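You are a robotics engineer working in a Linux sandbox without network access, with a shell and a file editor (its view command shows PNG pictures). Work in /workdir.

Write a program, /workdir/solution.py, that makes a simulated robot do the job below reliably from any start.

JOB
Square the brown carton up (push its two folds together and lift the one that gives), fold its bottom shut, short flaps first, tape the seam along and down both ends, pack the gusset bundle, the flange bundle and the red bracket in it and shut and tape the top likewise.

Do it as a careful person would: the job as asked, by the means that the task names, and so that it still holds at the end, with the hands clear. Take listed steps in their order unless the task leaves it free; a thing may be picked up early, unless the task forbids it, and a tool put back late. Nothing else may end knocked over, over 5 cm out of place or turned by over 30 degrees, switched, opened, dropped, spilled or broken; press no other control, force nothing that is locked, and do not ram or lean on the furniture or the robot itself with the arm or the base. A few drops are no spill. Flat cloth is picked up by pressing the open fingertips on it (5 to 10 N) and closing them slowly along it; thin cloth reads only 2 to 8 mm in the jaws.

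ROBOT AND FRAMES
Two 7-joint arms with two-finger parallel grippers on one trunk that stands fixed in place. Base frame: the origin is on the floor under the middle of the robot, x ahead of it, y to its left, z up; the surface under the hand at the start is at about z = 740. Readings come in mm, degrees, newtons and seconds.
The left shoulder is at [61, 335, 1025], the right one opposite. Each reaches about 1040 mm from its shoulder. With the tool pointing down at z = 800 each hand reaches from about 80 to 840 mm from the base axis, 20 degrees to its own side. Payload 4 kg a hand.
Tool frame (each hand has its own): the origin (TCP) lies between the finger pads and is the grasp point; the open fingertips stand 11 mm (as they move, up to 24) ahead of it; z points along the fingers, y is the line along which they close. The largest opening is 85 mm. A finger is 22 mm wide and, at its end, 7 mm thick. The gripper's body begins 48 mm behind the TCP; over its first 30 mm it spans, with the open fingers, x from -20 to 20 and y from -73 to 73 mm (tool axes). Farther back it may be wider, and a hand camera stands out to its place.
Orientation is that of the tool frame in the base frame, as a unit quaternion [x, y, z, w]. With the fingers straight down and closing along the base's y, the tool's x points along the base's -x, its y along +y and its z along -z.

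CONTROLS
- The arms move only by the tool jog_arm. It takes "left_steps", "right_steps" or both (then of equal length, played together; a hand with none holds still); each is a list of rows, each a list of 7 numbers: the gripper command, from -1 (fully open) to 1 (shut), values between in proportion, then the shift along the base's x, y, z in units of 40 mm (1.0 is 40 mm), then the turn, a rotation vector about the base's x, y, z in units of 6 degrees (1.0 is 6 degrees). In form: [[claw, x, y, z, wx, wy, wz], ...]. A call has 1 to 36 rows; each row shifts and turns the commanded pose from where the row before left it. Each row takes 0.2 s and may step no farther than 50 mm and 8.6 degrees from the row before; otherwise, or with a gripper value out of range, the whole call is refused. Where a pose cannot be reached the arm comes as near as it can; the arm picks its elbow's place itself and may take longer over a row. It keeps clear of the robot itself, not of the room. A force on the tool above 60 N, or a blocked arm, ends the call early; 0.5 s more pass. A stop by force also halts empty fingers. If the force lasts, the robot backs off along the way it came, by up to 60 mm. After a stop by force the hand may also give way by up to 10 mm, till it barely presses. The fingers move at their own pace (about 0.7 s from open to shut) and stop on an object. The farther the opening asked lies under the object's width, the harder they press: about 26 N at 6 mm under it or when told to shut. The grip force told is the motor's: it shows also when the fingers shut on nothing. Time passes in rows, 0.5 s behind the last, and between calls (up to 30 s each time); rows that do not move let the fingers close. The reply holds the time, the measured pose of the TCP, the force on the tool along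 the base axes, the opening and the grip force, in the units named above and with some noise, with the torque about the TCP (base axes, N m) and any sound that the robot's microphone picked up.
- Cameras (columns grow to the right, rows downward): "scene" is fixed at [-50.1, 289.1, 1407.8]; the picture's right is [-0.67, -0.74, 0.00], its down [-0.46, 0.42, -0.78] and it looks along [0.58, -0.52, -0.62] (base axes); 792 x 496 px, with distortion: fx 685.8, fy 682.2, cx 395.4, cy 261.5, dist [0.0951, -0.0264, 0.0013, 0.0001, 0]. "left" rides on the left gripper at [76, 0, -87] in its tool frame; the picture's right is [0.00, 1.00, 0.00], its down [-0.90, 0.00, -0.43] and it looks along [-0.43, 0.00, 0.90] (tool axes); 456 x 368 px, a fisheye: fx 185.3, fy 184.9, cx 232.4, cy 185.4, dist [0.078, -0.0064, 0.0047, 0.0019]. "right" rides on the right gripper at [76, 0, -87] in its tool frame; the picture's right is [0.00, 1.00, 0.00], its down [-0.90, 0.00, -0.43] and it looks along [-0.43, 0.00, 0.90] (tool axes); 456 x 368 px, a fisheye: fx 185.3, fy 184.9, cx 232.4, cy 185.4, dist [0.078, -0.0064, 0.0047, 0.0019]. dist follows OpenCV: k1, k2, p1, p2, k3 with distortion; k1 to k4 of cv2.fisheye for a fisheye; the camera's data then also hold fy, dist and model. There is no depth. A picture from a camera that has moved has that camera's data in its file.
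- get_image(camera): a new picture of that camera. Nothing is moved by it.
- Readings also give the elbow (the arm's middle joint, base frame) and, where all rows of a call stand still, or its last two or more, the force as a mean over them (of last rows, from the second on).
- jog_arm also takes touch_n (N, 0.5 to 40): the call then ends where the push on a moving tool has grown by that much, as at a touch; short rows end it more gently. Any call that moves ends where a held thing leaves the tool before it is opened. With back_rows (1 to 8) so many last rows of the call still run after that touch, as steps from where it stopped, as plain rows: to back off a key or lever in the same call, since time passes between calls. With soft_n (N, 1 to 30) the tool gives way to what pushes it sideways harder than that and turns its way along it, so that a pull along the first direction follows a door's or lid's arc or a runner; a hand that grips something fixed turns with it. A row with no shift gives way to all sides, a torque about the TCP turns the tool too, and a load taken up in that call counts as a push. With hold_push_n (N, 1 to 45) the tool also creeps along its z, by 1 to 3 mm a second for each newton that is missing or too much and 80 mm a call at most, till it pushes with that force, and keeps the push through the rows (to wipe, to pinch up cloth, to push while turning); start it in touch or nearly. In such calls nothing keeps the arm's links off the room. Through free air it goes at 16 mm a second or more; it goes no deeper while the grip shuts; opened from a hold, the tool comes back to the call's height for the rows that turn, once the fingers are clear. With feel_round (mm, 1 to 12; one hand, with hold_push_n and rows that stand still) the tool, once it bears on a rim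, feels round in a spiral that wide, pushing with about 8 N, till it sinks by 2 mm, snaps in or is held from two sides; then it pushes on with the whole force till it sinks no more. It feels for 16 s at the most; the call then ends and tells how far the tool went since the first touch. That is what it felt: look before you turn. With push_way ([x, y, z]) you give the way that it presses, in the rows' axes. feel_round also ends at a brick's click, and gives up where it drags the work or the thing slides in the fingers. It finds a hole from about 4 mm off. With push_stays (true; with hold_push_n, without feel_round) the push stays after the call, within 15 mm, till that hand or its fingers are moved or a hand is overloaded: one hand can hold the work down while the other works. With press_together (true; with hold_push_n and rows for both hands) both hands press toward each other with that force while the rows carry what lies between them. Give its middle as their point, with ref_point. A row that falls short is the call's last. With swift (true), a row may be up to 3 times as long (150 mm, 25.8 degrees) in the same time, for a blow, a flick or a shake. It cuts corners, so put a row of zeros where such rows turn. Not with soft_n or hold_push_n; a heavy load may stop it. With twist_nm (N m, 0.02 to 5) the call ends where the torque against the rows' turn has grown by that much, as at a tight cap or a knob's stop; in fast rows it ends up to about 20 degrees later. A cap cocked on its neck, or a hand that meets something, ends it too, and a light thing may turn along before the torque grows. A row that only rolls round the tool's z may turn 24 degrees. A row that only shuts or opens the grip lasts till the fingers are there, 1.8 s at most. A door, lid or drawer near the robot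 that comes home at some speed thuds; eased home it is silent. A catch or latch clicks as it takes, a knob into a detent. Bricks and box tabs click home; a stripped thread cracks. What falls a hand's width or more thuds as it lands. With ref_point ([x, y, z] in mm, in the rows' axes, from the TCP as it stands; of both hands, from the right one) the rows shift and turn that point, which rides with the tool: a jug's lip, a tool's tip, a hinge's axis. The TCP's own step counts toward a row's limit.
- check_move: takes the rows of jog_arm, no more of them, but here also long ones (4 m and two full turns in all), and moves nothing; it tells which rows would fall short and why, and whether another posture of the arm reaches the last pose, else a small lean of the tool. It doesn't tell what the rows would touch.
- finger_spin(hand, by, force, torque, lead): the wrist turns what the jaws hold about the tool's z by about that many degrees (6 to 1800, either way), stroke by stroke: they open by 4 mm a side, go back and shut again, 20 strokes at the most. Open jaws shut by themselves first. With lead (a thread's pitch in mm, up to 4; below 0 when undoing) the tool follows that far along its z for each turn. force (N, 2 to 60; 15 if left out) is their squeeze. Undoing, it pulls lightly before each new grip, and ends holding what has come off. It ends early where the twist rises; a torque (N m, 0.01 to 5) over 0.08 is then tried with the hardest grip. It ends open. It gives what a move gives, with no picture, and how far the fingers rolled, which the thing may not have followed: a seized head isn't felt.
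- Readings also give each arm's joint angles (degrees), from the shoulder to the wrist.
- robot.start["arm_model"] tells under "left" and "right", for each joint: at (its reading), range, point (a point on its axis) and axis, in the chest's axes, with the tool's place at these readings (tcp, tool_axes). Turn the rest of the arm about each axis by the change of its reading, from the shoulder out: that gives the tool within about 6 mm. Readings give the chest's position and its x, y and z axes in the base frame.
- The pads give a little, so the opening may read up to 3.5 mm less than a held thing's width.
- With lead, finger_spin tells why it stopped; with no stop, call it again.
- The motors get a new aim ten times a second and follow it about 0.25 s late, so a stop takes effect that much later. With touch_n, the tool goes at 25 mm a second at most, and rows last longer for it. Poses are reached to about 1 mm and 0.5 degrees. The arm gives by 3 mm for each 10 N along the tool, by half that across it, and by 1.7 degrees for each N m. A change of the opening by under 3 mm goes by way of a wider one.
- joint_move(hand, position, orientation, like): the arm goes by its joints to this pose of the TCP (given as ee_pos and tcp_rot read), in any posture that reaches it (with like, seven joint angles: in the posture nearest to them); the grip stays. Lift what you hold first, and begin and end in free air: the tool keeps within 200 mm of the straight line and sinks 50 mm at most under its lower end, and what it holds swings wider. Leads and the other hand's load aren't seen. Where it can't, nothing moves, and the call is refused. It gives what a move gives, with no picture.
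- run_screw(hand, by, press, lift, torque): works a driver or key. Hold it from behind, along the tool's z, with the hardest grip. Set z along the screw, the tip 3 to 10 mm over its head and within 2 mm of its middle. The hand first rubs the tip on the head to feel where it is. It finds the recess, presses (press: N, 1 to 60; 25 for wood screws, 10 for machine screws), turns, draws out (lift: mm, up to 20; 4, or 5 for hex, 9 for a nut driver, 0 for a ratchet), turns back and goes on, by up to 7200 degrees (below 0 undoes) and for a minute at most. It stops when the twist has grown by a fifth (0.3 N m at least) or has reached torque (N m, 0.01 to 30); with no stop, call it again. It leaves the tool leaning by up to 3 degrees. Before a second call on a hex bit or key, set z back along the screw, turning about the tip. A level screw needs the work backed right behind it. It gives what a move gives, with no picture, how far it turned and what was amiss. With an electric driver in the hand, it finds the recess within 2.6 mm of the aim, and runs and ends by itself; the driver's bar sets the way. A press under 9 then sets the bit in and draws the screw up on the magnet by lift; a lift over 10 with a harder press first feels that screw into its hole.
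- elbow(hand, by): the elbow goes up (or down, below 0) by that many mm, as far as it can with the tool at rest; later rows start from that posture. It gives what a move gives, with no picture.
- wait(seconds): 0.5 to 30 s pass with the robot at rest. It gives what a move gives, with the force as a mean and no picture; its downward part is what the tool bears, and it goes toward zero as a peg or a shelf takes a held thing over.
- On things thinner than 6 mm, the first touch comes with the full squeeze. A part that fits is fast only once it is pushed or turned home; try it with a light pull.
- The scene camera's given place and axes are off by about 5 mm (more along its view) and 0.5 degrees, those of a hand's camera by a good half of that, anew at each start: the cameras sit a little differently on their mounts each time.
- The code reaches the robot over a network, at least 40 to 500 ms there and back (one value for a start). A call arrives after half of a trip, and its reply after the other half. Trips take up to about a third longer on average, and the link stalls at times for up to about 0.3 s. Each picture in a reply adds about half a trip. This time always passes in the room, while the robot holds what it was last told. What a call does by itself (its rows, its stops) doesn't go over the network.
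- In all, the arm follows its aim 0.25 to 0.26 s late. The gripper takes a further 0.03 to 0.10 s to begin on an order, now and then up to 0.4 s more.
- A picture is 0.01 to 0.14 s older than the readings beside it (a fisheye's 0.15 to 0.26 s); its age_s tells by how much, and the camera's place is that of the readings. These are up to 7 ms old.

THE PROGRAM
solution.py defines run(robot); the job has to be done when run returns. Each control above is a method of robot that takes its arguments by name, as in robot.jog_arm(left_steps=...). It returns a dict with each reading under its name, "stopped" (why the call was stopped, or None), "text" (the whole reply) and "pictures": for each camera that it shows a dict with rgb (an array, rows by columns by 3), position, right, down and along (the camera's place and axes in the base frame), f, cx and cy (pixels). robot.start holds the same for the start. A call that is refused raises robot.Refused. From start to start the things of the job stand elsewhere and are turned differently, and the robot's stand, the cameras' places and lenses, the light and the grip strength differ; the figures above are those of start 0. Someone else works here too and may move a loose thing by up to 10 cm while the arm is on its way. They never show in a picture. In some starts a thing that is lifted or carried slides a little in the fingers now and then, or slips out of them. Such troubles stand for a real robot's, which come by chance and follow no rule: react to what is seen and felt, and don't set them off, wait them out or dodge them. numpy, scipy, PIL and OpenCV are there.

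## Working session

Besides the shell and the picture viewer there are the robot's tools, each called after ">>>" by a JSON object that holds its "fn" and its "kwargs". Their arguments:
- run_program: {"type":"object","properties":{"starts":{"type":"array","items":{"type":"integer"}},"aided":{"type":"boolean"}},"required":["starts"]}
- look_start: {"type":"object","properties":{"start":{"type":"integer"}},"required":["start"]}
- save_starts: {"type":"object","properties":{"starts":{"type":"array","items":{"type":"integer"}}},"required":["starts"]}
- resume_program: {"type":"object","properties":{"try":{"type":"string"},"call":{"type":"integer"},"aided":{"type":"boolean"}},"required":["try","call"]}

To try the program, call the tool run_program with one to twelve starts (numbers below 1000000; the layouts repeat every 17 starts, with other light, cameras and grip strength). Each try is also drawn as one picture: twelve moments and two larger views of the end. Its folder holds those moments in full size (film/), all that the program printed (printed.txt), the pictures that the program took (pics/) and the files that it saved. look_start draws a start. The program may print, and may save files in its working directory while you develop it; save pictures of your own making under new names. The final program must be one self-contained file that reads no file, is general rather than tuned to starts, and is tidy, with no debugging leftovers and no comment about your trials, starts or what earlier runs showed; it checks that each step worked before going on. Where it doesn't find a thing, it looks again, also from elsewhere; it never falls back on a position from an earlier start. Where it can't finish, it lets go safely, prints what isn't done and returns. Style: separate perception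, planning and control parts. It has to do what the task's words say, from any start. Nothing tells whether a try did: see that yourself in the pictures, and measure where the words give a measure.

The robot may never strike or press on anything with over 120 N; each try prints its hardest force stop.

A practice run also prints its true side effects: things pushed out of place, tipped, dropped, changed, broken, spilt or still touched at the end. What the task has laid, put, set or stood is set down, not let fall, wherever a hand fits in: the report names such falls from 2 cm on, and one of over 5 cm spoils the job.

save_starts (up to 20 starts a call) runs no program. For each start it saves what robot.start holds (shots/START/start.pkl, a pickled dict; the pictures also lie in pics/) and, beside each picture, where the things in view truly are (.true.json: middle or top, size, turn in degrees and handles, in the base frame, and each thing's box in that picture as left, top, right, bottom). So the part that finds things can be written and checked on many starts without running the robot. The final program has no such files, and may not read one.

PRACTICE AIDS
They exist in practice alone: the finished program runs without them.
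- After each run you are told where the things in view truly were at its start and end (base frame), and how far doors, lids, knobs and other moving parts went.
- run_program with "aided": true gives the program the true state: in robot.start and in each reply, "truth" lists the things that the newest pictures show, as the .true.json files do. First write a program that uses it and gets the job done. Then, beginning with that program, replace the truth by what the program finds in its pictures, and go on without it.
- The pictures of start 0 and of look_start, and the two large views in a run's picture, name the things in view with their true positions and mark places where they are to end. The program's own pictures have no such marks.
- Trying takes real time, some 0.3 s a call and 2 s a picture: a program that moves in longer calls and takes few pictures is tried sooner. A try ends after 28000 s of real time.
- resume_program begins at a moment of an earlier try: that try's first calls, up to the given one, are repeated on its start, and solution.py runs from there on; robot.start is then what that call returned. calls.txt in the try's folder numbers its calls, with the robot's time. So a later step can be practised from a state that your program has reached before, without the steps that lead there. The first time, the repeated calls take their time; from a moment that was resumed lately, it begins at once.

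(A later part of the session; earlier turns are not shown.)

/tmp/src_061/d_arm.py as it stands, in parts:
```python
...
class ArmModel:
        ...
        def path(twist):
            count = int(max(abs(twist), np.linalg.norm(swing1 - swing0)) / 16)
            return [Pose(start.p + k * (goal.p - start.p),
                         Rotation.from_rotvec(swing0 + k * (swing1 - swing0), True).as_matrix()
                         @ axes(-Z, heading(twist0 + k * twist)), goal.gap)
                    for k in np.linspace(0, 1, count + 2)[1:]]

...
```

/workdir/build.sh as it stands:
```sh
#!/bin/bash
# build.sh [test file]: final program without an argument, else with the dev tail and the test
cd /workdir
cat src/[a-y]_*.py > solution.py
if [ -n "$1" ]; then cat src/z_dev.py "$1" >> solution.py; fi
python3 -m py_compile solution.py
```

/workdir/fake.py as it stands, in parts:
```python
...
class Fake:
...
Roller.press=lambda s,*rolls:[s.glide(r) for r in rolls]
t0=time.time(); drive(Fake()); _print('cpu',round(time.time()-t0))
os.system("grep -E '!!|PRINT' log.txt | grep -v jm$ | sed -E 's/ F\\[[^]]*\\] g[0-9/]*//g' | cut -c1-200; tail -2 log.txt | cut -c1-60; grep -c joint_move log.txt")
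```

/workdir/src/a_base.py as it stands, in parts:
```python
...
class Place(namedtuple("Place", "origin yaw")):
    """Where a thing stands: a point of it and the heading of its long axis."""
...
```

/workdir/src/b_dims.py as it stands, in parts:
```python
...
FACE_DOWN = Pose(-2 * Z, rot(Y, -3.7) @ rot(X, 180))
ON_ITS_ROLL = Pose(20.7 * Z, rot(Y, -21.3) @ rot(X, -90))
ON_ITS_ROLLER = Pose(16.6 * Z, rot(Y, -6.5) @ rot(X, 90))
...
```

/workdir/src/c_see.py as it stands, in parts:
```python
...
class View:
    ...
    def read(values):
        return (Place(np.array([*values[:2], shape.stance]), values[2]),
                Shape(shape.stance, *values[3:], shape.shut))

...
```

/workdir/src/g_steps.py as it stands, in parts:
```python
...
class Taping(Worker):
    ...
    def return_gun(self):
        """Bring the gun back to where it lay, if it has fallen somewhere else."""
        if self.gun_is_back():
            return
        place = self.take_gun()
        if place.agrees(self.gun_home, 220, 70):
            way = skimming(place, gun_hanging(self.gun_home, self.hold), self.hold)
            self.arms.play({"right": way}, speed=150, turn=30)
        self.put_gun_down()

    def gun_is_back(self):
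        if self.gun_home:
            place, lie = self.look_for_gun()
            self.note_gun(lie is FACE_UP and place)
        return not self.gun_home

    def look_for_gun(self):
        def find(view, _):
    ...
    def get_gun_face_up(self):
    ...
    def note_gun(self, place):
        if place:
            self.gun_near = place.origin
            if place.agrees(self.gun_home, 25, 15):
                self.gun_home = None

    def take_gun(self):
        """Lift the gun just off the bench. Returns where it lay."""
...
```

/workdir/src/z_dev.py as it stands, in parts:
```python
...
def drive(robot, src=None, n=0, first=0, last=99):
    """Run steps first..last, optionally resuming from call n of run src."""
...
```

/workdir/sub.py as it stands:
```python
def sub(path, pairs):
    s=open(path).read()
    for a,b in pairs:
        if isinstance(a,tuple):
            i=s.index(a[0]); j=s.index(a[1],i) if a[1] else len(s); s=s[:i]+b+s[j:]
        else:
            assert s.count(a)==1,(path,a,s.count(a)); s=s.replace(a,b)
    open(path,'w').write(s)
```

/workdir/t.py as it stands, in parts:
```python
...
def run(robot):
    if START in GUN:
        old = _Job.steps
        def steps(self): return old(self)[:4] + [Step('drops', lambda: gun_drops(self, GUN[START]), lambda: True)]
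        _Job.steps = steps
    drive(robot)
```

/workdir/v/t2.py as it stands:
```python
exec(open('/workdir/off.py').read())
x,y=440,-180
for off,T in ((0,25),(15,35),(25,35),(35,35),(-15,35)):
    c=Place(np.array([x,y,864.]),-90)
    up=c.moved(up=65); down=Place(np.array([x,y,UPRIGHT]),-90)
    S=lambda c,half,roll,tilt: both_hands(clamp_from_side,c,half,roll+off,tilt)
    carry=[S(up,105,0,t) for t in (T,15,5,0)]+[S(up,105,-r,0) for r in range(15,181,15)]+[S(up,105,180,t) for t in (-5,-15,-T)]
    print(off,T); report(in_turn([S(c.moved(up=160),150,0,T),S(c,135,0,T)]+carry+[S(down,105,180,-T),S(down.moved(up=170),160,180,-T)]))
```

```bash
cd /workdir; ./build.sh /tmp/t2.py; python3 - <<'E'
s=open('fake.py').read()
s=s.replace("t0=time.time(); drive(Fake())","""SEQ=[None,None,'A','up','up','up','up','B','B','B','D','D','up','up','up','up','D','D','D']
_fg=find_gun
def find_gun(view):
    if SEQ and SEQ[0] in ('A','B','D'): return None
    if SEQ: SEQ.pop(0)
    return _fg(view)
def find_fallen_gun(view):
    return Place(np.array([420,-540,769.]),39.), dict(A=ON_ITS_ROLL,B=ON_ITS_ROLLER,D=FACE_DOWN)[SEQ.pop(0)]
t0=time.time(); run(Fake())""")
open('/tmp/fake2.py','w').write(s)
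E
python3 /tmp/fake2.py 4; grep -E "===|@@|tip_gun|turn_gun" /tmp/fake4/log.txt | cut -c1-170 | head -70; ./build.sh t.py
```

```text
[87] withdraw 267s | r [417 -527 1148] q[-72 52 -71 52 -1 118 -19] !! right J6 limit
PRINT Trying to drop: the tape gun does not come to lie face up.
PRINT Not yet done: put back.
PRINT Not yet done: put back.
PRINT The carton is packed, shut and taped.
   @@ stuck None
PRINT The carton is packed, shut and taped.
8
Trying to drop: the tape gun does not come to lie face up.
Not yet done: put back.
Not yet done: put back.
The carton is packed, shut and taped.
cpu 16
=== step 0 square the carton up from call 0
=== step 1 stand it bottom up from call 19
=== step 2 fold the short bottom flaps from call 35
=== step 3 fold the long bottom flaps from call 48
=== step 4 drops from call 59
=== drop to 0.3 from call 59
   @@ landed to 0.3 None
=== drop back 0.4 from call 105
   @@ landed back 0.4 None
=== drop to 0.5 from call 136
[139] tip_gun_over<get_gun_face_up 351s | r [479 -556 1075] F[0. 0. 20.] g22/20 q[-64 40 -76 71 39 96 36] 
[140] tip_gun_over<get_gun_face_up 353s | r [479 -556 930] F[0. 0. 20.] g22/20 q[-66 48 -71 89 46 76 29] 
[141] tip_gun_over<get_gun_face_up 355s | r [479 -556 860] F[0. 0. 20.] g22/20 q[-64 53 -66 95 52 68 24] 
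[142] tip_gun_over<get_gun_face_up 357s | r [438 -506 860] F[0. 0. 20.] g22/20 q[-66 49 -68 106 51 63 16] 
[146] tip_gun_over<get_gun_face_up 364s | r [479 -556 1075] F[0. 0. 20.] g22/20 q[-64 41 -77 71 40 96 36] 
[147] tip_gun_over<get_gun_face_up 366s | r [479 -556 930] F[0. 0. 20.] g22/20 q[-66 49 -72 89 47 77 28] 
[148] tip_gun_over<get_gun_face_up 368s | r [479 -556 860] F[0. 0. 20.] g22/20 q[-65 54 -67 95 53 69 24] 
[149] tip_gun_over<get_gun_face_up 370s | r [438 -506 860] F[0. 0. 20.] g22/20 q[-66 49 -69 106 52 64 16] 
[153] turn_gun_over<get_gun_face_up 377s | r [308 -608 1075] F[0. 0. 20.] g55/0 q[-102 35 -93 90 35 91 49] 
[154] turn_gun_over<get_gun_face_up 379s | r [308 -608 856] F[0. 0. 20.] g55/0 q[-94 48 -74 115 54 62 33] 
[155] turn_gun_over<get_gun_face_up 381s | r [308 -608 766] F[0. 0. 20.] g55/0 q[-88 56 -62 119 68 52 24] 
[156] grip_lightly<turn_gun_over 382s | r [308 -608 766] F[0. 0. 20.] g22/20 q[-88 56 -62 119 68 52 24] 
[157] turn_gun_over<get_gun_face_up 388s | r [421 -516 1050] F[0. 0. 20.] g22/20 q[-75 35 -81 88 34 87 32] 
[158] turn_gun_over<get_gun_face_up 390s | r [421 -516 1050] F[0. 0. 20.] g22/20 q[-75 35 -81 88 34 87 32] 
[159] turn_gun_over<get_gun_face_up 398s | r [512 -488 1034] F[0. 0. 20.] g22/20 q[-73 25 -45 96 -19 55 -99] 
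[160] turn_gun_over<get_gun_face_up 399s | r [512 -488 1034] F[0. 0. 20.] g22/20 q[-73 25 -45 96 -19 55 -99] 
[161] turn_gun_over<get_gun_face_up 402s | r [512 -488 969] F[0. 0. 20.] g22/20 q[-71 30 -44 103 -18 44 -96] 
[162] turn_gun_over<get_gun_face_up 404s | r [512 -488 969] F[0. 0. 20.] g22/20 q[-71 30 -44 103 -18 44 -96] 
[163] turn_gun_over<get_gun_face_up 412s | r [330 -635 771] F[0. 0. 20.] g22/20 q[-77 43 -24 112 2 29 -84] 
[164] turn_gun_over<get_gun_face_up 413s | r [330 -635 771] F[0. 0. 20.] g45/0 q[-77 43 -24 112 2 29 -84] 
[168] turn_gun_over<get_gun_face_up 421s | r [308 -608 1075] F[0. 0. 20.] g55/0 q[-98 20 -69 90 19 83 67] 
[169] turn_gun_over<get_gun_face_up 423s | r [308 -608 856] F[0. 0. 20.] g55/0 q[-85 35 -53 115 38 49 50] 
[170] turn_gun_over<get_gun_face_up 426s | r [308 -608 766] F[0. 0. 20.] g55/0 q[-76 44 -40 119 51 35 39] 
[171] grip_lightly<turn_gun_over 427s | r [308 -608 766] F[0. 0. 20.] g22/20 q[-76 44 -40 119 51 35 39] 
[172] turn_gun_over<get_gun_face_up 433s | r [421 -516 1050] F[0. 0. 20.] g22/20 q[-70 25 -63 88 22 81 44] 
[173] turn_gun_over<get_gun_face_up 434s | r [421 -516 1050] F[0. 0. 20.] g22/20 q[-70 25 -63 88 22 81 44] 
[174] turn_gun_over<get_gun_face_up 442s | r [512 -488 1034] F[0. 0. 20.] g22/20 q[-63 21 -30 97 -28 58 -92] 
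[175] turn_gun_over<get_gun_face_up 443s | r [512 -488 1034] F[0. 0. 20.] g22/20 q[-63 21 -30 97 -28 58 -92] 
[176] turn_gun_over<get_gun_face_up 447s | r [512 -488 969] F[0. 0. 20.] g22/20 q[-63 26 -31 103 -29 47 -87] 
[177] turn_gun_over<get_gun_face_up 448s | r [512 -488 969] F[0. 0. 20.] g22/20 q[-63 26 -31 103 -29 47 -87] 
[178] turn_gun_over<get_gun_face_up 456s | r [330 -635 771] F[0. 0. 20.] g22/20 q[-70 41 -15 113 -12 30 -72] 
[179] turn_gun_over<get_gun_face_up 458s | r [330 -635 771] F[0. 0. 20.] g45/0 q[-70 41 -15 113 -12 30 -72] 
   @@ landed to 0.5 None
[189] take_gun<return_gun 475s | r [389 -534 1075] F[0. 0. 20.] g45/0 q[-117 21 -99 105 19 60 6] 
[190] take_gun<return_gun 477s | r [389 -534 876] F[0. 0. 20.] g45/0 q[-83 27 -56 128 40 21 -10] 
[192] take_gun<return_gun 479s | r [406 -537 829] F[0. 0. 20.] g45/0 q[-67 31 -37 129 50 11 -20] 
[193] take_gun<return_gun 481s | r [426 -540 773] F[0. 0. 20.] g45/0 q[-44 36 -10 129 56 -4 -28] 
[195] take_gun<return_gun 485s | r [467 -545 866] F[0. 0. 20.] g22/20 q[-69 34 -49 117 45 26 -18] 
[196] take_gun<return_gun 487s | r [467 -545 866] F[0. 0. 20.] g22/20 q[-69 34 -49 117 45 26 -18] 
[198] return_gun 490s | r [412 -569 873] F[0. 0. 20.] g22/20 q[-92 55 -77 108 45 53 40] 
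[200] put_gun_down<return_gun 492s | r [412 -569 867] F[0. 0. 20.] g22/20 q[-92 55 -76 109 46 52 40] 
[201] put_gun_down<return_gun 493s | r [412 -569 850] F[0. 0. 20.] g22/20 q[-91 56 -74 110 48 50 39] 
[202] put_gun_down<return_gun 495s | r [412 -569 850] F[0. 0. 20.] g22/20 q[-91 56 -74 110 48 50 39] 
[203] put_gun_down<return_gun 498s | r [389 -588 774] F[0. 0. 20.] g22/20 q[-92 63 -65 113 56 42 39] 
[204] put_gun_down<return_gun 499s | r [389 -588 774] F[0. 0. 20.] g45/0 q[-92 63 -65 113 56 42 39] 
[205] put_gun_down<return_gun 502s | r [360 -611 878] F[0. 0. 20.] g45/0 q[-102 56 -79 108 44 57 49] 
[214] turn_gun_over<get_gun_face_up 512s | r [308 -608 1075] F[0. 0. 20.] g55/0 q[-103 34 -91 90 34 90 51] 
[215] turn_gun_over<get_gun_face_up 514s | r [308 -608 856] F[0. 0. 20.] g55/0 q[-93 47 -72 115 53 61 35] 
[216] turn_gun_over<get_gun_face_up 516s | r [308 -608 766] F[0. 0. 20.] g55/0 q[-87 55 -60 119 67 51 25] 
[217] grip_lightly<turn_gun_over 517s | r [308 -608 766] F[0. 0. 20.] g22/20 q[-87 55 -60 119 67 51 25] 
[218] turn_gun_over<get_gun_face_up 523s | r [421 -516 1050] F[0. 0. 20.] g22/20 q[-75 34 -80 88 33 86 33] 
[219] turn_gun_over<get_gun_face_up 525s | r [421 -516 1050] F[0. 0. 20.] g22/20 q[-75 34 -80 88 33 86 33] 
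[220] turn_gun_over<get_gun_face_up 532s | r [512 -488 1034] F[0. 0. 20.] g22/20 q[-72 24 -44 97 -20 55 -99] 
[221] turn_gun_over<get_gun_face_up 534s | r [512 -488 1034] F[0. 0. 20.] g22/20 q[-72 24 -44 97 -20 55 -99] 
[222] turn_gun_over<get_gun_face_up 537s | r [512 -488 969] F[0. 0. 20.] g22/20 q[-71 30 -43 103 -19 45 -95] 
[223] turn_gun_over<get_gun_face_up 539s | r [512 -488 969] F[0. 0. 20.] g22/20 q[-71 30 -43 103 -19 45 -95] 
[224] turn_gun_over<get_gun_face_up 546s | r [330 -635 771] F[0. 0. 20.] g22/20 q[-76 43 -23 112 1 29 -83] 
[225] turn_gun_over<get_gun_face_up 548s | r [330 -635 771] F[0. 0. 20.] g45/0 q[-76 43 -23 112 1 29 -83] 
[229] take_gun<return_gun joint_move 563s | r [389 -534 1075] F[0. 0. 20.] g85/0 q[-116 24 -101 105 23 61 2] !! jm
[230] take_gun<return_gun 564s | r [389 -534 1075] F[0. 0. 20.] g45/0 q[-116 24 -101 105 23 61 2] 
```

```bash
cd /workdir; cat > /tmp/e.py <<'E'
import sys; sys.path.insert(0,'/workdir')
from sub import sub
sub('src/g_steps.py',[("""        if self.gun_is_back():
            return
        place = self.take_gun()
""","""        if self.gun_home:
            self.note_gun(self.get_gun_face_up())
        if not self.gun_home:
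            return
        place = self.take_gun()
""")])
E
python3 /tmp/e.py; ./build.sh t.py
```

```text
(no output)
```

>>> {"fn": "run_program", "kwargs": {"starts": [85,87,88,89,90,93,92,97,98,100,94,95], "aided": true}}

```text
start 85: the program ran to its end; ended at 800 s after 328 calls; force stops 0; side effects: none; picture: runs/062_start85/film.png
truly, at the start (base frame, mm): brown carton middle [462.0, -197.0, 742.0], turned -69.0 degrees; gusset bundle middle [494.0, 88.0, 754.0], turned -97.0 degrees; brown carton inside top [423.0, -212.0, 818.0], turned -69.0 degrees; flange bundle middle [588.0, 76.0, 757.0], turned -97.0 degrees; red bracket middle [682.0, 63.0, 763.0], turned -97.0 degrees; brown carton back bottom flap middle [436.0, -368.0, 751.0], turned to 0.0 degrees (shut 90.0, open 0.0); green goods tray middle [588.0, 76.0, 745.0], turned -97.0 degrees; brown carton back wall middle [516.0, -337.0, 751.0], turned to 178.0 degrees (shut 90.0, open 0.0); brown carton left top flap middle [526.0, -135.0, 748.0], turned to 0.0 degrees (shut 90.0, open 0.0); brown carton back top flap middle [597.0, -306.0, 751.0], turned to 0.0 degrees (shut 90.0, open 0.0); brown carton left wall middle [449.0, -164.0, 748.0], turned to 2.0 degrees (shut 90.0, open 0.0); brown carton front bottom flap middle [382.0, -228.0, 742.0], turned to 0.0 degrees (shut 90.0, open 0.0); brown carton front top flap middle [542.0, -166.0, 742.0], turned to 0.0 degrees (shut 90.0, open 0.0); brown carton left bottom flap middle [372.0, -194.0, 748.0], turned to 0.0 degrees (shut 90.0, open 0.0); red tape gun middle [535.0, -674.0, 769.0], turned 18.0 degrees; carton leaflet middle [795.0, -274.0, 873.0], turned -86.0 degrees
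truly, at the end (base frame, mm): brown carton middle [305.0, -151.0, 864.0], turned -116.0 degrees; gusset bundle middle [494.0, 88.0, 754.0], turned -97.0 degrees; flange bundle middle [588.0, 76.0, 757.0], turned -97.0 degrees; red bracket middle [682.0, 64.0, 763.0], turned -98.0 degrees; brown carton back bottom flap middle [413.0, -211.0, 935.0], turned to 53.1 degrees (shut 90.0, open 0.0); brown carton left bottom flap middle [404.0, -120.0, 904.0], turned to 96.2 degrees (shut 90.0, open 0.0); brown carton left wall middle [422.0, -87.0, 864.0], turned to 87.4 degrees (shut 90.0, open 0.0); brown carton back wall middle [440.0, -224.0, 864.0], turned to 92.6 degrees (shut 90.0, open 0.0); brown carton front bottom flap middle [332.0, -164.0, 935.0], turned to 53.1 degrees (shut 90.0, open 0.0); brown carton right bottom flap middle [342.0, -255.0, 904.0], turned to 96.5 degrees (shut 90.0, open 0.0); red tape gun middle [597.0, -106.0, 769.0], turned -126.0 degrees; brown carton left top flap middle [422.0, -87.0, 782.0], turned to -0.0 degrees (shut 90.0, open 0.0); brown carton back top flap middle [440.0, -224.0, 778.0], turned to 0.7 degrees (shut 90.0, open 0.0); brown carton right wall middle [324.0, -288.0, 864.0], turned to 87.4 degrees (shut 90.0, open 0.0); carton leaflet middle [795.0, -274.0, 873.0], turned -86.0 degrees; green goods tray middle [588.0, 76.0, 745.0], turned -97.0 degrees
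truly, parts that move: brown carton back bottom flap turns from 90 (shut) to 0 (open) degrees: 0 at the start, 0 to 90.5 on the way, 53.1 at the end; brown carton back wall turns from 90 (shut) to 0 (open) degrees: 178 at the start, 45 to 178 on the way, 92.6 at the end; brown carton left top flap turns from 90 (shut) to 0 (open) degrees: 0 at the start, 0 to 0 on the way, -0 at the end; brown carton back top flap turns from 90 (shut) to 0 (open) degrees: 0 at the start, 0 to 2.4 on the way, 0.7 at the end; brown carton left wall turns from 90 (shut) to 0 (open) degrees: 2 at the start, 2 to 135 on the way, 87.4 at the end; brown carton front bottom flap turns from 90 (shut) to 0 (open) degrees: 0 at the start, 0 to 90.5 on the way, 53.1 at the end; brown carton front top flap turns from 90 (shut) to 0 (open) degrees: 0 at the start, -0.9 to 1.3 on the way, 0.2 at the end; brown carton left bottom flap turns from 90 (shut) to 0 (open) degrees: 0 at the start, 0 to 158.1 on the way, 96.2 at the end
Trying to put back: the right hand cannot get to where it is needed.
Not yet done: put back.
Trying to put back: the right hand cannot get to where it is needed.
Not yet done: put back.
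The carton is packed, shut and taped.

start 87: the program ran to its end; ended at 603 s after 232 calls; force stops 0; side effects: none; picture: runs/062_start87/film.png
truly, at the start (base frame, mm): brown carton middle [411.0, -141.0, 742.0], turned -89.0 degrees; gusset bundle middle [633.0, 238.0, 754.0], turned 133.0 degrees; brown carton inside top [368.0, -142.0, 818.0], turned -89.0 degrees; flange bundle middle [563.0, 174.0, 757.0], turned 133.0 degrees; red bracket middle [493.0, 109.0, 763.0], turned 133.0 degrees; brown carton back top flap middle [500.0, -289.0, 751.0], turned to 0.0 degrees (shut 90.0, open 0.0); green goods tray middle [563.0, 174.0, 745.0], turned 133.0 degrees; brown carton back wall middle [414.0, -291.0, 751.0], turned to 178.0 degrees (shut 90.0, open 0.0); brown carton right top flap middle [497.0, -324.0, 744.0], turned to -0.0 degrees (shut 90.0, open 0.0); brown carton right wall middle [415.0, -326.0, 744.0], turned to 2.0 degrees (shut 90.0, open 0.0); brown carton front top flap middle [497.0, -139.0, 742.0], turned to 0.0 degrees (shut 90.0, open 0.0); brown carton back bottom flap middle [328.0, -293.0, 751.0], turned to 0.0 degrees (shut 90.0, open 0.0); brown carton left top flap middle [492.0, -104.0, 748.0], turned to 0.0 degrees (shut 90.0, open 0.0); brown carton left wall middle [410.0, -106.0, 748.0], turned to 2.0 degrees (shut 90.0, open 0.0); brown carton right bottom flap middle [332.0, -328.0, 744.0], turned to -0.0 degrees (shut 90.0, open 0.0); brown carton front bottom flap middle [324.0, -143.0, 742.0], turned to 0.0 degrees (shut 90.0, open 0.0)
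truly, at the end (base frame, mm): brown carton middle [376.0, -163.0, 864.0], turned -141.0 degrees; gusset bundle middle [633.0, 238.0, 754.0], turned 133.0 degrees; brown carton inside top [425.0, -223.0, 906.0], turned -141.0 degrees; flange bundle middle [563.0, 174.0, 757.0], turned 133.0 degrees; red bracket middle [493.0, 109.0, 763.0], turned 133.0 degrees; brown carton right bottom flap middle [367.0, -270.0, 904.0], turned to 95.9 degrees (shut 90.0, open 0.0); brown carton back bottom flap middle [454.0, -259.0, 935.0], turned to 53.4 degrees (shut 90.0, open 0.0); brown carton right wall middle [338.0, -294.0, 864.0], turned to 89.9 degrees (shut 90.0, open 0.0); brown carton back wall middle [473.0, -283.0, 864.0], turned to 90.1 degrees (shut 90.0, open 0.0); brown carton front bottom flap middle [396.0, -187.0, 935.0], turned to 53.4 degrees (shut 90.0, open 0.0); red tape gun middle [389.0, -475.0, 769.0], turned -22.0 degrees; brown carton right top flap middle [338.0, -294.0, 782.0], turned to -0.0 degrees (shut 90.0, open 0.0); brown carton left bottom flap middle [482.0, -176.0, 905.0], turned to 95.4 degrees (shut 90.0, open 0.0); brown carton back top flap middle [473.0, -283.0, 778.0], turned to -0.3 degrees (shut 90.0, open 0.0); green goods tray middle [563.0, 174.0, 745.0], turned 133.0 degrees; brown carton left wall middle [511.0, -152.0, 864.0], turned to 89.9 degrees (shut 90.0, open 0.0)
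truly, parts that move: brown carton back top flap turns from 90 (shut) to 0 (open) degrees: 0 at the start, -0.3 to 2.7 on the way, -0.3 at the end; brown carton back wall turns from 90 (shut) to 0 (open) degrees: 178 at the start, 45 to 178 on the way, 90.1 at the end; brown carton right top flap turns from 90 (shut) to 0 (open) degrees: -0 at the start, -0 to -0 on the way, -0 at the end; brown carton right wall turns from 90 (shut) to 0 (open) degrees: 2 at the start, 2 to 135 on the way, 89.9 at the end; brown carton front top flap turns from 90 (shut) to 0 (open) degrees: 0 at the start, -0.4 to 1.5 on the way, 1.4 at the end; brown carton back bottom flap turns from 90 (shut) to 0 (open) degrees: 0 at the start, 0 to 90.6 on the way, 53.4 at the end; brown carton left top flap turns from 90 (shut) to 0 (open) degrees: 0 at the start, 0 to 0 on the way, -0 at the end; brown carton left wall turns from 90 (shut) to 0 (open) degrees: 2 at the start, 2 to 135 on the way, 89.9 at the end
Trying to put back: the right hand cannot get to where it is needed.
Not yet done: put back.
Trying to put back: the right hand cannot get to where it is needed.
Not yet done: put back.
The carton is packed, shut and taped.

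start 88: the program ran to its end; ended at 973 s after 376 calls; force stops 0; side effects: none; picture: runs/062_start88/film.png
truly, at the start (base frame, mm): gusset bundle middle [585.0, 104.0, 754.0], turned 91.0 degrees; brown carton inside top [369.0, -118.0, 818.0], turned -112.0 degrees; flange bundle middle [490.0, 102.0, 757.0], turned 91.0 degrees; red bracket middle [395.0, 100.0, 763.0], turned 91.0 degrees; brown carton back top flap middle [433.0, -305.0, 751.0], turned to 0.0 degrees (shut 90.0, open 0.0); carton leaflet middle [699.0, -200.0, 873.0], turned -88.0 degrees; brown carton front top flap middle [488.0, -166.0, 742.0], turned to 0.0 degrees (shut 90.0, open 0.0); brown carton left top flap middle [498.0, -132.0, 748.0], turned to 0.0 degrees (shut 90.0, open 0.0); brown carton back wall middle [353.0, -273.0, 751.0], turned to 178.0 degrees (shut 90.0, open 0.0); green goods tray middle [490.0, 102.0, 745.0], turned 91.0 degrees; brown carton left wall middle [421.0, -101.0, 748.0], turned to 2.0 degrees (shut 90.0, open 0.0); brown carton back bottom flap middle [272.0, -241.0, 751.0], turned to 0.0 degrees (shut 90.0, open 0.0); brown carton front bottom flap middle [328.0, -102.0, 742.0], turned to 0.0 degrees (shut 90.0, open 0.0); brown carton left bottom flap middle [345.0, -71.0, 748.0], turned to 0.0 degrees (shut 90.0, open 0.0); red tape gun middle [470.0, -516.0, 769.0], turned -5.0 degrees
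truly, at the end (base frame, mm): brown carton middle [308.0, -218.0, 864.0], turned -145.0 degrees; gusset bundle middle [585.0, 104.0, 754.0], turned 91.0 degrees; flange bundle middle [490.0, 102.0, 757.0], turned 91.0 degrees; red bracket middle [395.0, 100.0, 763.0], turned 91.0 degrees; brown carton left bottom flap middle [409.0, -238.0, 904.0], turned to 95.8 degrees (shut 90.0, open 0.0); brown carton left wall middle [441.0, -218.0, 864.0], turned to 87.4 degrees (shut 90.0, open 0.0); red tape gun middle [514.0, 9.0, 776.0], turned -156.0 degrees; brown carton front bottom flap middle [325.0, -243.0, 935.0], turned to 53.2 degrees (shut 90.0, open 0.0); green goods tray middle [490.0, 102.0, 745.0], turned 91.0 degrees; brown carton back bottom flap middle [373.0, -322.0, 935.0], turned to 53.2 degrees (shut 90.0, open 0.0); brown carton left top flap middle [440.0, -218.0, 782.0], turned to 1.5 degrees (shut 90.0, open 0.0); carton leaflet middle [700.0, -201.0, 873.0], turned -89.0 degrees; brown carton front top flap middle [308.0, -218.0, 778.0], turned to 1.4 degrees (shut 90.0, open 0.0); brown carton right bottom flap middle [290.0, -326.0, 904.0], turned to 96.4 degrees (shut 90.0, open 0.0); brown carton back wall middle [391.0, -347.0, 864.0], turned to 92.6 degrees (shut 90.0, open 0.0); brown carton right wall middle [258.0, -347.0, 864.0], turned to 87.4 degrees (shut 90.0, open 0.0)
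truly, parts that move: brown carton back top flap turns from 90 (shut) to 0 (open) degrees: 0 at the start, 0 to 1.7 on the way, -0 at the end; brown carton front top flap turns from 90 (shut) to 0 (open) degrees: 0 at the start, -0.4 to 1.6 on the way, 1.4 at the end; brown carton left top flap turns from 90 (shut) to 0 (open) degrees: 0 at the start, 0 to 1.5 on the way, 1.5 at the end; brown carton back wall turns from 90 (shut) to 0 (open) degrees: 178 at the start, 45 to 178 on the way, 92.6 at the end; brown carton left wall turns from 90 (shut) to 0 (open) degrees: 2 at the start, 2 to 135 on the way, 87.4 at the end; brown carton back bottom flap turns from 90 (shut) to 0 (open) degrees: 0 at the start, 0 to 90.5 on the way, 53.2 at the end; brown carton front bottom flap turns from 90 (shut) to 0 (open) degrees: 0 at the start, 0 to 90.5 on the way, 53.2 at the end; brown carton left bottom flap turns from 90 (shut) to 0 (open) degrees: 0 at the start, 0 to 157.6 on the way, 95.8 at the end
Trying to put back: the right hand cannot get to where it is needed.
Not yet done: put back.
Trying to put back: the right hand cannot get to where it is needed.
Not yet done: put back.
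The carton is packed, shut and taped.

start 89: the program ran to its end; ended at 565 s after 227 calls; force stops 0; side effects: none; picture: runs/062_start89/film.png
truly, at the start (base frame, mm): brown carton middle [424.0, -170.0, 742.0], turned -66.0 degrees; gusset bundle middle [382.0, 123.0, 754.0], turned -60.0 degrees; brown carton inside top [386.0, -187.0, 818.0], turned -66.0 degrees; flange bundle middle [464.0, 171.0, 757.0], turned -60.0 degrees; red bracket middle [547.0, 218.0, 763.0], turned -60.0 degrees; brown carton back wall middle [485.0, -307.0, 751.0], turned to 178.0 degrees (shut 90.0, open 0.0); brown carton back top flap middle [564.0, -273.0, 751.0], turned to 0.0 degrees (shut 90.0, open 0.0); brown carton back bottom flap middle [405.0, -342.0, 751.0], turned to 0.0 degrees (shut 90.0, open 0.0); brown carton front top flap middle [503.0, -135.0, 742.0], turned to 0.0 degrees (shut 90.0, open 0.0); brown carton left wall middle [410.0, -138.0, 748.0], turned to 2.0 degrees (shut 90.0, open 0.0); brown carton left top flap middle [486.0, -105.0, 748.0], turned to 0.0 degrees (shut 90.0, open 0.0); brown carton front bottom flap middle [345.0, -205.0, 742.0], turned to 0.0 degrees (shut 90.0, open 0.0); brown carton left bottom flap middle [335.0, -171.0, 748.0], turned to 0.0 degrees (shut 90.0, open 0.0); green goods tray middle [464.0, 171.0, 745.0], turned -60.0 degrees; carton leaflet middle [800.0, -234.0, 873.0], turned -96.0 degrees; red tape gun middle [476.0, -530.0, 769.0], turned -8.0 degrees
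truly, at the end (base frame, mm): brown carton middle [377.0, -162.0, 864.0], turned -141.0 degrees; gusset bundle middle [382.0, 123.0, 754.0], turned -60.0 degrees; brown carton inside top [425.0, -221.0, 906.0], turned -141.0 degrees; flange bundle middle [464.0, 171.0, 757.0], turned -60.0 degrees; red bracket middle [547.0, 218.0, 763.0], turned -60.0 degrees; brown carton right bottom flap middle [367.0, -268.0, 903.0], turned to 97.2 degrees (shut 90.0, open 0.0); brown carton right wall middle [338.0, -292.0, 864.0], turned to 89.9 degrees (shut 90.0, open 0.0); brown carton back bottom flap middle [454.0, -258.0, 935.0], turned to 53.3 degrees (shut 90.0, open 0.0); red tape gun middle [343.0, -481.0, 769.0], turned 1.0 degrees; brown carton back wall middle [473.0, -281.0, 864.0], turned to 90.1 degrees (shut 90.0, open 0.0); brown carton front bottom flap middle [396.0, -186.0, 935.0], turned to 53.3 degrees (shut 90.0, open 0.0); green goods tray middle [464.0, 171.0, 745.0], turned -60.0 degrees; brown carton right top flap middle [338.0, -292.0, 782.0], turned to -0.0 degrees (shut 90.0, open 0.0); brown carton left bottom flap middle [482.0, -175.0, 905.0], turned to 95.3 degrees (shut 90.0, open 0.0); brown carton back top flap middle [473.0, -281.0, 778.0], turned to 0.2 degrees (shut 90.0, open 0.0); brown carton left wall middle [512.0, -151.0, 864.0], turned to 89.9 degrees (shut 90.0, open 0.0)
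truly, parts that move: brown carton back wall turns from 90 (shut) to 0 (open) degrees: 178 at the start, 45 to 178 on the way, 90.1 at the end; brown carton back top flap turns from 90 (shut) to 0 (open) degrees: 0 at the start, 0 to 1.8 on the way, 0.2 at the end; brown carton back bottom flap turns from 90 (shut) to 0 (open) degrees: 0 at the start, -0.2 to 90.5 on the way, 53.3 at the end; brown carton front top flap turns from 90 (shut) to 0 (open) degrees: 0 at the start, -0.4 to 1.5 on the way, 1.4 at the end; brown carton left wall turns from 90 (shut) to 0 (open) degrees: 2 at the start, 2 to 135 on the way, 89.9 at the end; brown carton left top flap turns from 90 (shut) to 0 (open) degrees: 0 at the start, 0 to 0 on the way, -0 at the end; brown carton front bottom flap turns from 90 (shut) to 0 (open) degrees: 0 at the start, -0.2 to 90.5 on the way, 53.3 at the end; brown carton left bottom flap turns from 90 (shut) to 0 (open) degrees: 0 at the start, 0 to 156.7 on the way, 95.3 at the end
Trying to put back: the right hand cannot get to where it is needed.
Not yet done: put back.
Trying to put back: the right hand cannot get to where it is needed.
Not yet done: put back.
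The carton is packed, shut and taped.

start 90: the program ran to its end; ended at 345 s after 118 calls; force stops 0; side effects: none; picture: runs/062_start90/film.png
truly, at the start (base frame, mm): brown carton middle [491.0, -170.0, 742.0], turned -108.0 degrees; gusset bundle middle [555.0, 228.0, 754.0], turned 137.0 degrees; brown carton inside top [451.0, -157.0, 818.0], turned -108.0 degrees; flange bundle middle [491.0, 158.0, 757.0], turned 137.0 degrees; red bracket middle [427.0, 88.0, 763.0], turned 137.0 degrees; green goods tray middle [491.0, 158.0, 745.0], turned 137.0 degrees; brown carton back wall middle [443.0, -312.0, 751.0], turned to 178.0 degrees (shut 90.0, open 0.0); brown carton back top flap middle [525.0, -339.0, 751.0], turned to 0.0 degrees (shut 90.0, open 0.0); brown carton back bottom flap middle [361.0, -285.0, 751.0], turned to 0.0 degrees (shut 90.0, open 0.0); brown carton right bottom flap middle [354.0, -319.0, 744.0], turned to -0.0 degrees (shut 90.0, open 0.0); brown carton left wall middle [502.0, -137.0, 748.0], turned to 2.0 degrees (shut 90.0, open 0.0); brown carton front top flap middle [573.0, -197.0, 742.0], turned to 0.0 degrees (shut 90.0, open 0.0); brown carton front bottom flap middle [409.0, -142.0, 742.0], turned to 0.0 degrees (shut 90.0, open 0.0); brown carton left top flap middle [580.0, -163.0, 748.0], turned to 0.0 degrees (shut 90.0, open 0.0); brown carton left bottom flap middle [424.0, -110.0, 748.0], turned to 0.0 degrees (shut 90.0, open 0.0); red tape gun middle [459.0, -501.0, 769.0], turned -12.0 degrees
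truly, at the end (base frame, mm): brown carton middle [376.0, -163.0, 864.0], turned -141.0 degrees; gusset bundle middle [555.0, 228.0, 754.0], turned 137.0 degrees; brown carton inside top [424.0, -223.0, 906.0], turned -141.0 degrees; flange bundle middle [491.0, 158.0, 757.0], turned 137.0 degrees; red bracket middle [427.0, 88.0, 763.0], turned 137.0 degrees; brown carton right bottom flap middle [366.0, -269.0, 903.0], turned to 97.7 degrees (shut 90.0, open 0.0); brown carton back bottom flap middle [453.0, -259.0, 935.0], turned to 53.3 degrees (shut 90.0, open 0.0); brown carton right wall middle [337.0, -293.0, 864.0], turned to 90.2 degrees (shut 90.0, open 0.0); brown carton back wall middle [472.0, -283.0, 864.0], turned to 89.8 degrees (shut 90.0, open 0.0); red tape gun middle [398.0, -508.0, 769.0], turned -24.0 degrees; brown carton front bottom flap middle [395.0, -187.0, 935.0], turned to 53.3 degrees (shut 90.0, open 0.0); green goods tray middle [491.0, 158.0, 745.0], turned 137.0 degrees; brown carton right top flap middle [337.0, -292.0, 782.0], turned to 1.3 degrees (shut 90.0, open 0.0); brown carton left bottom flap middle [482.0, -177.0, 904.0], turned to 96.6 degrees (shut 90.0, open 0.0); brown carton back top flap middle [472.0, -283.0, 778.0], turned to 0.3 degrees (shut 90.0, open 0.0); brown carton left wall middle [511.0, -153.0, 864.0], turned to 90.2 degrees (shut 90.0, open 0.0)
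truly, parts that move: brown carton back wall turns from 90 (shut) to 0 (open) degrees: 178 at the start, 45 to 178 on the way, 89.8 at the end; brown carton back top flap turns from 90 (shut) to 0 (open) degrees: 0 at the start, 0 to 2.3 on the way, 0.3 at the end; brown carton back bottom flap turns from 90 (shut) to 0 (open) degrees: 0 at the start, 0 to 90.6 on the way, 53.3 at the end; brown carton right bottom flap turns from 90 (shut) to 0 (open) degrees: -0 at the start, -0 to 160.7 on the way, 97.7 at the end; brown carton left wall turns from 90 (shut) to 0 (open) degrees: 2 at the start, 2 to 135 on the way, 90.2 at the end; brown carton front top flap turns from 90 (shut) to 0 (open) degrees: 0 at the start, -0.4 to 0.6 on the way, 0.6 at the end; brown carton front bottom flap turns from 90 (shut) to 0 (open) degrees: 0 at the start, 0 to 90.5 on the way, 53.3 at the end; brown carton left top flap turns from 90 (shut) to 0 (open) degrees: 0 at the start, 0 to 0 on the way, -0 at the end
Trying to put back: something is in the way of the fingers.
Not yet done: put back.
Trying to put back: something is in the way of the fingers.
Not yet done: put back.
The carton is packed, shut and taped.

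start 93: the program ran to its end; ended at 657 s after 275 calls; force stops 0; side effects: none; picture: runs/062_start93/film.png
truly, at the start (base frame, mm): brown carton middle [501.0, -230.0, 742.0], turned -95.0 degrees; gusset bundle middle [507.0, 219.0, 754.0], turned -172.0 degrees; brown carton inside top [459.0, -226.0, 818.0], turned -95.0 degrees; flange bundle middle [521.0, 125.0, 757.0], turned -172.0 degrees; red bracket middle [534.0, 31.0, 763.0], turned -172.0 degrees; brown carton back top flap middle [573.0, -387.0, 751.0], turned to 0.0 degrees (shut 90.0, open 0.0); brown carton back wall middle [487.0, -379.0, 751.0], turned to 178.0 degrees (shut 90.0, open 0.0); brown carton front top flap middle [587.0, -237.0, 742.0], turned to 0.0 degrees (shut 90.0, open 0.0); green goods tray middle [521.0, 125.0, 745.0], turned -172.0 degrees; brown carton left top flap middle [586.0, -202.0, 748.0], turned to 0.0 degrees (shut 90.0, open 0.0); brown carton left wall middle [504.0, -195.0, 748.0], turned to 2.0 degrees (shut 90.0, open 0.0); brown carton right top flap middle [566.0, -421.0, 744.0], turned to -0.0 degrees (shut 90.0, open 0.0); brown carton right wall middle [484.0, -414.0, 744.0], turned to 2.0 degrees (shut 90.0, open 0.0); brown carton back bottom flap middle [401.0, -372.0, 751.0], turned to 0.0 degrees (shut 90.0, open 0.0); brown carton front bottom flap middle [415.0, -222.0, 742.0], turned to 0.0 degrees (shut 90.0, open 0.0); brown carton left bottom flap middle [421.0, -188.0, 748.0], turned to 0.0 degrees (shut 90.0, open 0.0)
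truly, at the end (base frame, mm): brown carton middle [303.0, -225.0, 864.0], turned -142.0 degrees; gusset bundle middle [507.0, 219.0, 754.0], turned -172.0 degrees; brown carton inside top [350.0, -285.0, 906.0], turned -142.0 degrees; flange bundle middle [521.0, 125.0, 757.0], turned -172.0 degrees; red bracket middle [534.0, 31.0, 763.0], turned -172.0 degrees; brown carton left wall middle [436.0, -219.0, 864.0], turned to 87.4 degrees (shut 90.0, open 0.0); brown carton left bottom flap middle [405.0, -241.0, 904.0], turned to 96.1 degrees (shut 90.0, open 0.0); red tape gun middle [755.0, 12.0, 789.0], turned -137.0 degrees; brown carton front bottom flap middle [322.0, -249.0, 935.0], turned to 53.0 degrees (shut 90.0, open 0.0); green goods tray middle [521.0, 125.0, 745.0], turned -172.0 degrees; brown carton back bottom flap middle [373.0, -326.0, 935.0], turned to 52.9 degrees (shut 90.0, open 0.0); brown carton left top flap middle [436.0, -219.0, 782.0], turned to -0.2 degrees (shut 90.0, open 0.0); brown carton back wall middle [392.0, -350.0, 864.0], turned to 92.6 degrees (shut 90.0, open 0.0); carton leaflet middle [806.0, -333.0, 873.0], turned -86.0 degrees; brown carton right bottom flap middle [290.0, -334.0, 904.0], turned to 96.6 degrees (shut 90.0, open 0.0); brown carton back top flap middle [392.0, -349.0, 778.0], turned to 0.5 degrees (shut 90.0, open 0.0)
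truly, parts that move: brown carton back top flap turns from 90 (shut) to 0 (open) degrees: 0 at the start, 0 to 2.4 on the way, 0.5 at the end; brown carton back wall turns from 90 (shut) to 0 (open) degrees: 178 at the start, 45 to 178 on the way, 92.6 at the end; brown carton front top flap turns from 90 (shut) to 0 (open) degrees: 0 at the start, -0.6 to 0.9 on the way, 0.9 at the end; brown carton left top flap turns from 90 (shut) to 0 (open) degrees: 0 at the start, -0.2 to 0 on the way, -0.2 at the end; brown carton left wall turns from 90 (shut) to 0 (open) degrees: 2 at the start, 2 to 135 on the way, 87.4 at the end; brown carton right top flap turns from 90 (shut) to 0 (open) degrees: -0 at the start, -0 to -0 on the way, -0 at the end; brown carton right wall turns from 90 (shut) to 0 (open) degrees: 2 at the start, 2 to 135 on the way, 87.4 at the end; brown carton back bottom flap turns from 90 (shut) to 0 (open) degrees: 0 at the start, 0 to 90.5 on the way, 52.9 at the end
Trying to put back: the right hand cannot get to where it is needed.
Not yet done: put back.
Trying to put back: the right hand cannot get to where it is needed.
Not yet done: put back.
The carton is packed, shut and taped.

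start 92: the program ran to its end; ended at 1042 s after 406 calls; force stops 0; side effects: none; picture: runs/062_start92/film.png
truly, at the start (base frame, mm): brown carton middle [493.0, -79.0, 742.0], turned -66.0 degrees; gusset bundle middle [507.0, 215.0, 754.0], turned -106.0 degrees; brown carton inside top [455.0, -97.0, 818.0], turned -66.0 degrees; flange bundle middle [599.0, 189.0, 757.0], turned -106.0 degrees; red bracket middle [690.0, 164.0, 763.0], turned -106.0 degrees; brown carton back wall middle [556.0, -216.0, 751.0], turned to 178.0 degrees (shut 90.0, open 0.0); brown carton back bottom flap middle [477.0, -251.0, 751.0], turned to 0.0 degrees (shut 90.0, open 0.0); brown carton back top flap middle [634.0, -180.0, 751.0], turned to 0.0 degrees (shut 90.0, open 0.0); brown carton right wall middle [570.0, -248.0, 744.0], turned to 2.0 degrees (shut 90.0, open 0.0); brown carton left wall middle [479.0, -47.0, 748.0], turned to 2.0 degrees (shut 90.0, open 0.0); brown carton front bottom flap middle [415.0, -115.0, 742.0], turned to 0.0 degrees (shut 90.0, open 0.0); brown carton right bottom flap middle [495.0, -282.0, 744.0], turned to -0.0 degrees (shut 90.0, open 0.0); brown carton front top flap middle [572.0, -43.0, 742.0], turned to 0.0 degrees (shut 90.0, open 0.0); brown carton left bottom flap middle [404.0, -81.0, 748.0], turned to 0.0 degrees (shut 90.0, open 0.0); brown carton right top flap middle [645.0, -213.0, 744.0], turned to -0.0 degrees (shut 90.0, open 0.0); brown carton left top flap middle [554.0, -13.0, 748.0], turned to 0.0 degrees (shut 90.0, open 0.0)
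truly, at the end (base frame, mm): brown carton middle [475.0, -285.0, 790.0], turned -141.0 degrees; brown carton left top flap middle [483.0, -179.0, 834.0], turned to 90.0 degrees (shut 90.0, open 0.0); brown carton right top flap middle [369.0, -272.0, 834.0], turned to 90.0 degrees (shut 90.0, open 0.0); brown carton back top flap middle [402.0, -195.0, 838.0], turned to 90.3 degrees (shut 90.0, open 0.0); brown carton front top flap middle [451.0, -255.0, 838.0], turned to 90.3 degrees (shut 90.0, open 0.0); brown carton left wall middle [513.0, -155.0, 790.0], turned to 89.8 degrees (shut 90.0, open 0.0); brown carton right wall middle [339.0, -296.0, 790.0], turned to 89.8 degrees (shut 90.0, open 0.0); brown carton back wall middle [378.0, -166.0, 790.0], turned to 90.2 degrees (shut 90.0, open 0.0); red tape gun middle [560.0, -510.0, 769.0], turned 22.0 degrees
truly, parts that move: brown carton back wall turns from 90 (shut) to 0 (open) degrees: 178 at the start, 45 to 178 on the way, 90.2 at the end; brown carton back bottom flap turns from 90 (shut) to 0 (open) degrees: 0 at the start, 0 to 90.7 on the way, 90 at the end; brown carton back top flap turns from 90 (shut) to 0 (open) degrees: 0 at the start, 0 to 90.3 on the way, 90.3 at the end; brown carton right wall turns from 90 (shut) to 0 (open) degrees: 2 at the start, 2 to 135 on the way, 89.8 at the end; brown carton left wall turns from 90 (shut) to 0 (open) degrees: 2 at the start, 2 to 135 on the way, 89.8 at the end; brown carton front bottom flap turns from 90 (shut) to 0 (open) degrees: 0 at the start, 0 to 90.8 on the way, 90 at the end; brown carton right bottom flap turns from 90 (shut) to 0 (open) degrees: -0 at the start, -0 to 159.1 on the way, 89.7 at the end; brown carton front top flap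 turns from 90 (shut) to 0 (open) degrees: 0 at the start, -2 to 90.3 on the way, 90.3 at the end
The gusset bundle has slipped out of the hand.
Not yet done: pack the gusset bundle.
The carton is packed, shut and taped.

start 97: the program ran to its end; ended at 1022 s after 382 calls; force stops 0; side effects: none; picture: runs/062_start97/film.png
truly, at the start (base frame, mm): brown carton middle [366.0, -110.0, 742.0], turned -75.0 degrees; gusset bundle middle [629.0, 166.0, 754.0], turned 96.0 degrees; brown carton inside top [325.0, -121.0, 818.0], turned -75.0 degrees; flange bundle middle [534.0, 156.0, 757.0], turned 96.0 degrees; red bracket middle [440.0, 145.0, 763.0], turned 96.0 degrees; brown carton back top flap middle [487.0, -234.0, 751.0], turned to 0.0 degrees (shut 90.0, open 0.0); brown carton back wall middle [404.0, -256.0, 751.0], turned to 178.0 degrees (shut 90.0, open 0.0); carton leaflet middle [733.0, -210.0, 873.0], turned -110.0 degrees; brown carton front top flap middle [449.0, -89.0, 742.0], turned to 0.0 degrees (shut 90.0, open 0.0); brown carton left top flap middle [437.0, -56.0, 748.0], turned to 0.0 degrees (shut 90.0, open 0.0); brown carton left wall middle [357.0, -76.0, 748.0], turned to 2.0 degrees (shut 90.0, open 0.0); brown carton back bottom flap middle [320.0, -277.0, 751.0], turned to 0.0 degrees (shut 90.0, open 0.0); green goods tray middle [534.0, 156.0, 745.0], turned 96.0 degrees; brown carton front bottom flap middle [282.0, -132.0, 742.0], turned to 0.0 degrees (shut 90.0, open 0.0); brown carton left bottom flap middle [277.0, -97.0, 748.0], turned to 0.0 degrees (shut 90.0, open 0.0)
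truly, at the end (base frame, mm): brown carton middle [475.0, -282.0, 790.0], turned -141.0 degrees; brown carton left top flap middle [484.0, -176.0, 834.0], turned to 90.0 degrees (shut 90.0, open 0.0); brown carton right top flap middle [369.0, -269.0, 834.0], turned to 90.0 degrees (shut 90.0, open 0.0); brown carton back top flap middle [401.0, -193.0, 838.0], turned to 90.3 degrees (shut 90.0, open 0.0); brown carton front top flap middle [451.0, -252.0, 838.0], turned to 90.3 degrees (shut 90.0, open 0.0); brown carton left wall middle [513.0, -152.0, 790.0], turned to 89.4 degrees (shut 90.0, open 0.0); brown carton right wall middle [339.0, -293.0, 790.0], turned to 89.4 degrees (shut 90.0, open 0.0); brown carton back wall middle [377.0, -163.0, 790.0], turned to 90.6 degrees (shut 90.0, open 0.0); carton leaflet middle [733.0, -210.0, 873.0], turned -110.0 degrees; green goods tray middle [534.0, 156.0, 745.0], turned 96.0 degrees
truly, parts that move: brown carton back top flap turns from 90 (shut) to 0 (open) degrees: 0 at the start, -0.6 to 90.3 on the way, 90.3 at the end; brown carton back wall turns from 90 (shut) to 0 (open) degrees: 178 at the start, 45 to 178 on the way, 90.6 at the end; brown carton front top flap turns from 90 (shut) to 0 (open) degrees: 0 at the start, -1.6 to 90.3 on the way, 90.3 at the end; brown carton left top flap turns from 90 (shut) to 0 (open) degrees: 0 at the start, 0 to 144.1 on the way, 90 at the end; brown carton left wall turns from 90 (shut) to 0 (open) degrees: 2 at the start, 2 to 135 on the way, 89.4 at the end; brown carton back bottom flap turns from 90 (shut) to 0 (open) degrees: 0 at the start, 0 to 90.7 on the way, 90 at the end; brown carton front bottom flap turns from 90 (shut) to 0 (open) degrees: 0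 at the start, 0 to 90.6 on the way, 90 at the end; brown carton left bottom flap turns from 90 (shut) to 0 (open) degrees: 0 at the start, 0 to 155.4 on the way, 89.7 at the end
The carton is packed, shut and taped.

start 98: the program ran to its end; ended at 1017 s after 372 calls; force stops 0; side effects: none; picture: runs/062_start98/film.png
truly, at the start (base frame, mm): brown carton middle [414.0, -178.0, 742.0], turned -90.0 degrees; gusset bundle middle [397.0, 185.0, 754.0], turned -137.0 degrees; brown carton inside top [372.0, -178.0, 818.0], turned -90.0 degrees; flange bundle middle [461.0, 115.0, 757.0], turned -137.0 degrees; red bracket middle [526.0, 45.0, 763.0], turned -137.0 degrees; brown carton back top flap middle [501.0, -328.0, 751.0], turned to 0.0 degrees (shut 90.0, open 0.0); brown carton back wall middle [415.0, -328.0, 751.0], turned to 178.0 degrees (shut 90.0, open 0.0); green goods tray middle [461.0, 115.0, 745.0], turned -137.0 degrees; brown carton front top flap middle [500.0, -178.0, 742.0], turned to 0.0 degrees (shut 90.0, open 0.0); brown carton left top flap middle [496.0, -143.0, 748.0], turned to 0.0 degrees (shut 90.0, open 0.0); brown carton left wall middle [414.0, -143.0, 748.0], turned to 2.0 degrees (shut 90.0, open 0.0); brown carton back bottom flap middle [328.0, -328.0, 751.0], turned to 0.0 degrees (shut 90.0, open 0.0); brown carton front bottom flap middle [328.0, -178.0, 742.0], turned to 0.0 degrees (shut 90.0, open 0.0); brown carton left bottom flap middle [331.0, -143.0, 748.0], turned to 0.0 degrees (shut 90.0, open 0.0); carton leaflet middle [782.0, -171.0, 873.0], turned -95.0 degrees; red tape gun middle [482.0, -627.0, 769.0], turned 21.0 degrees
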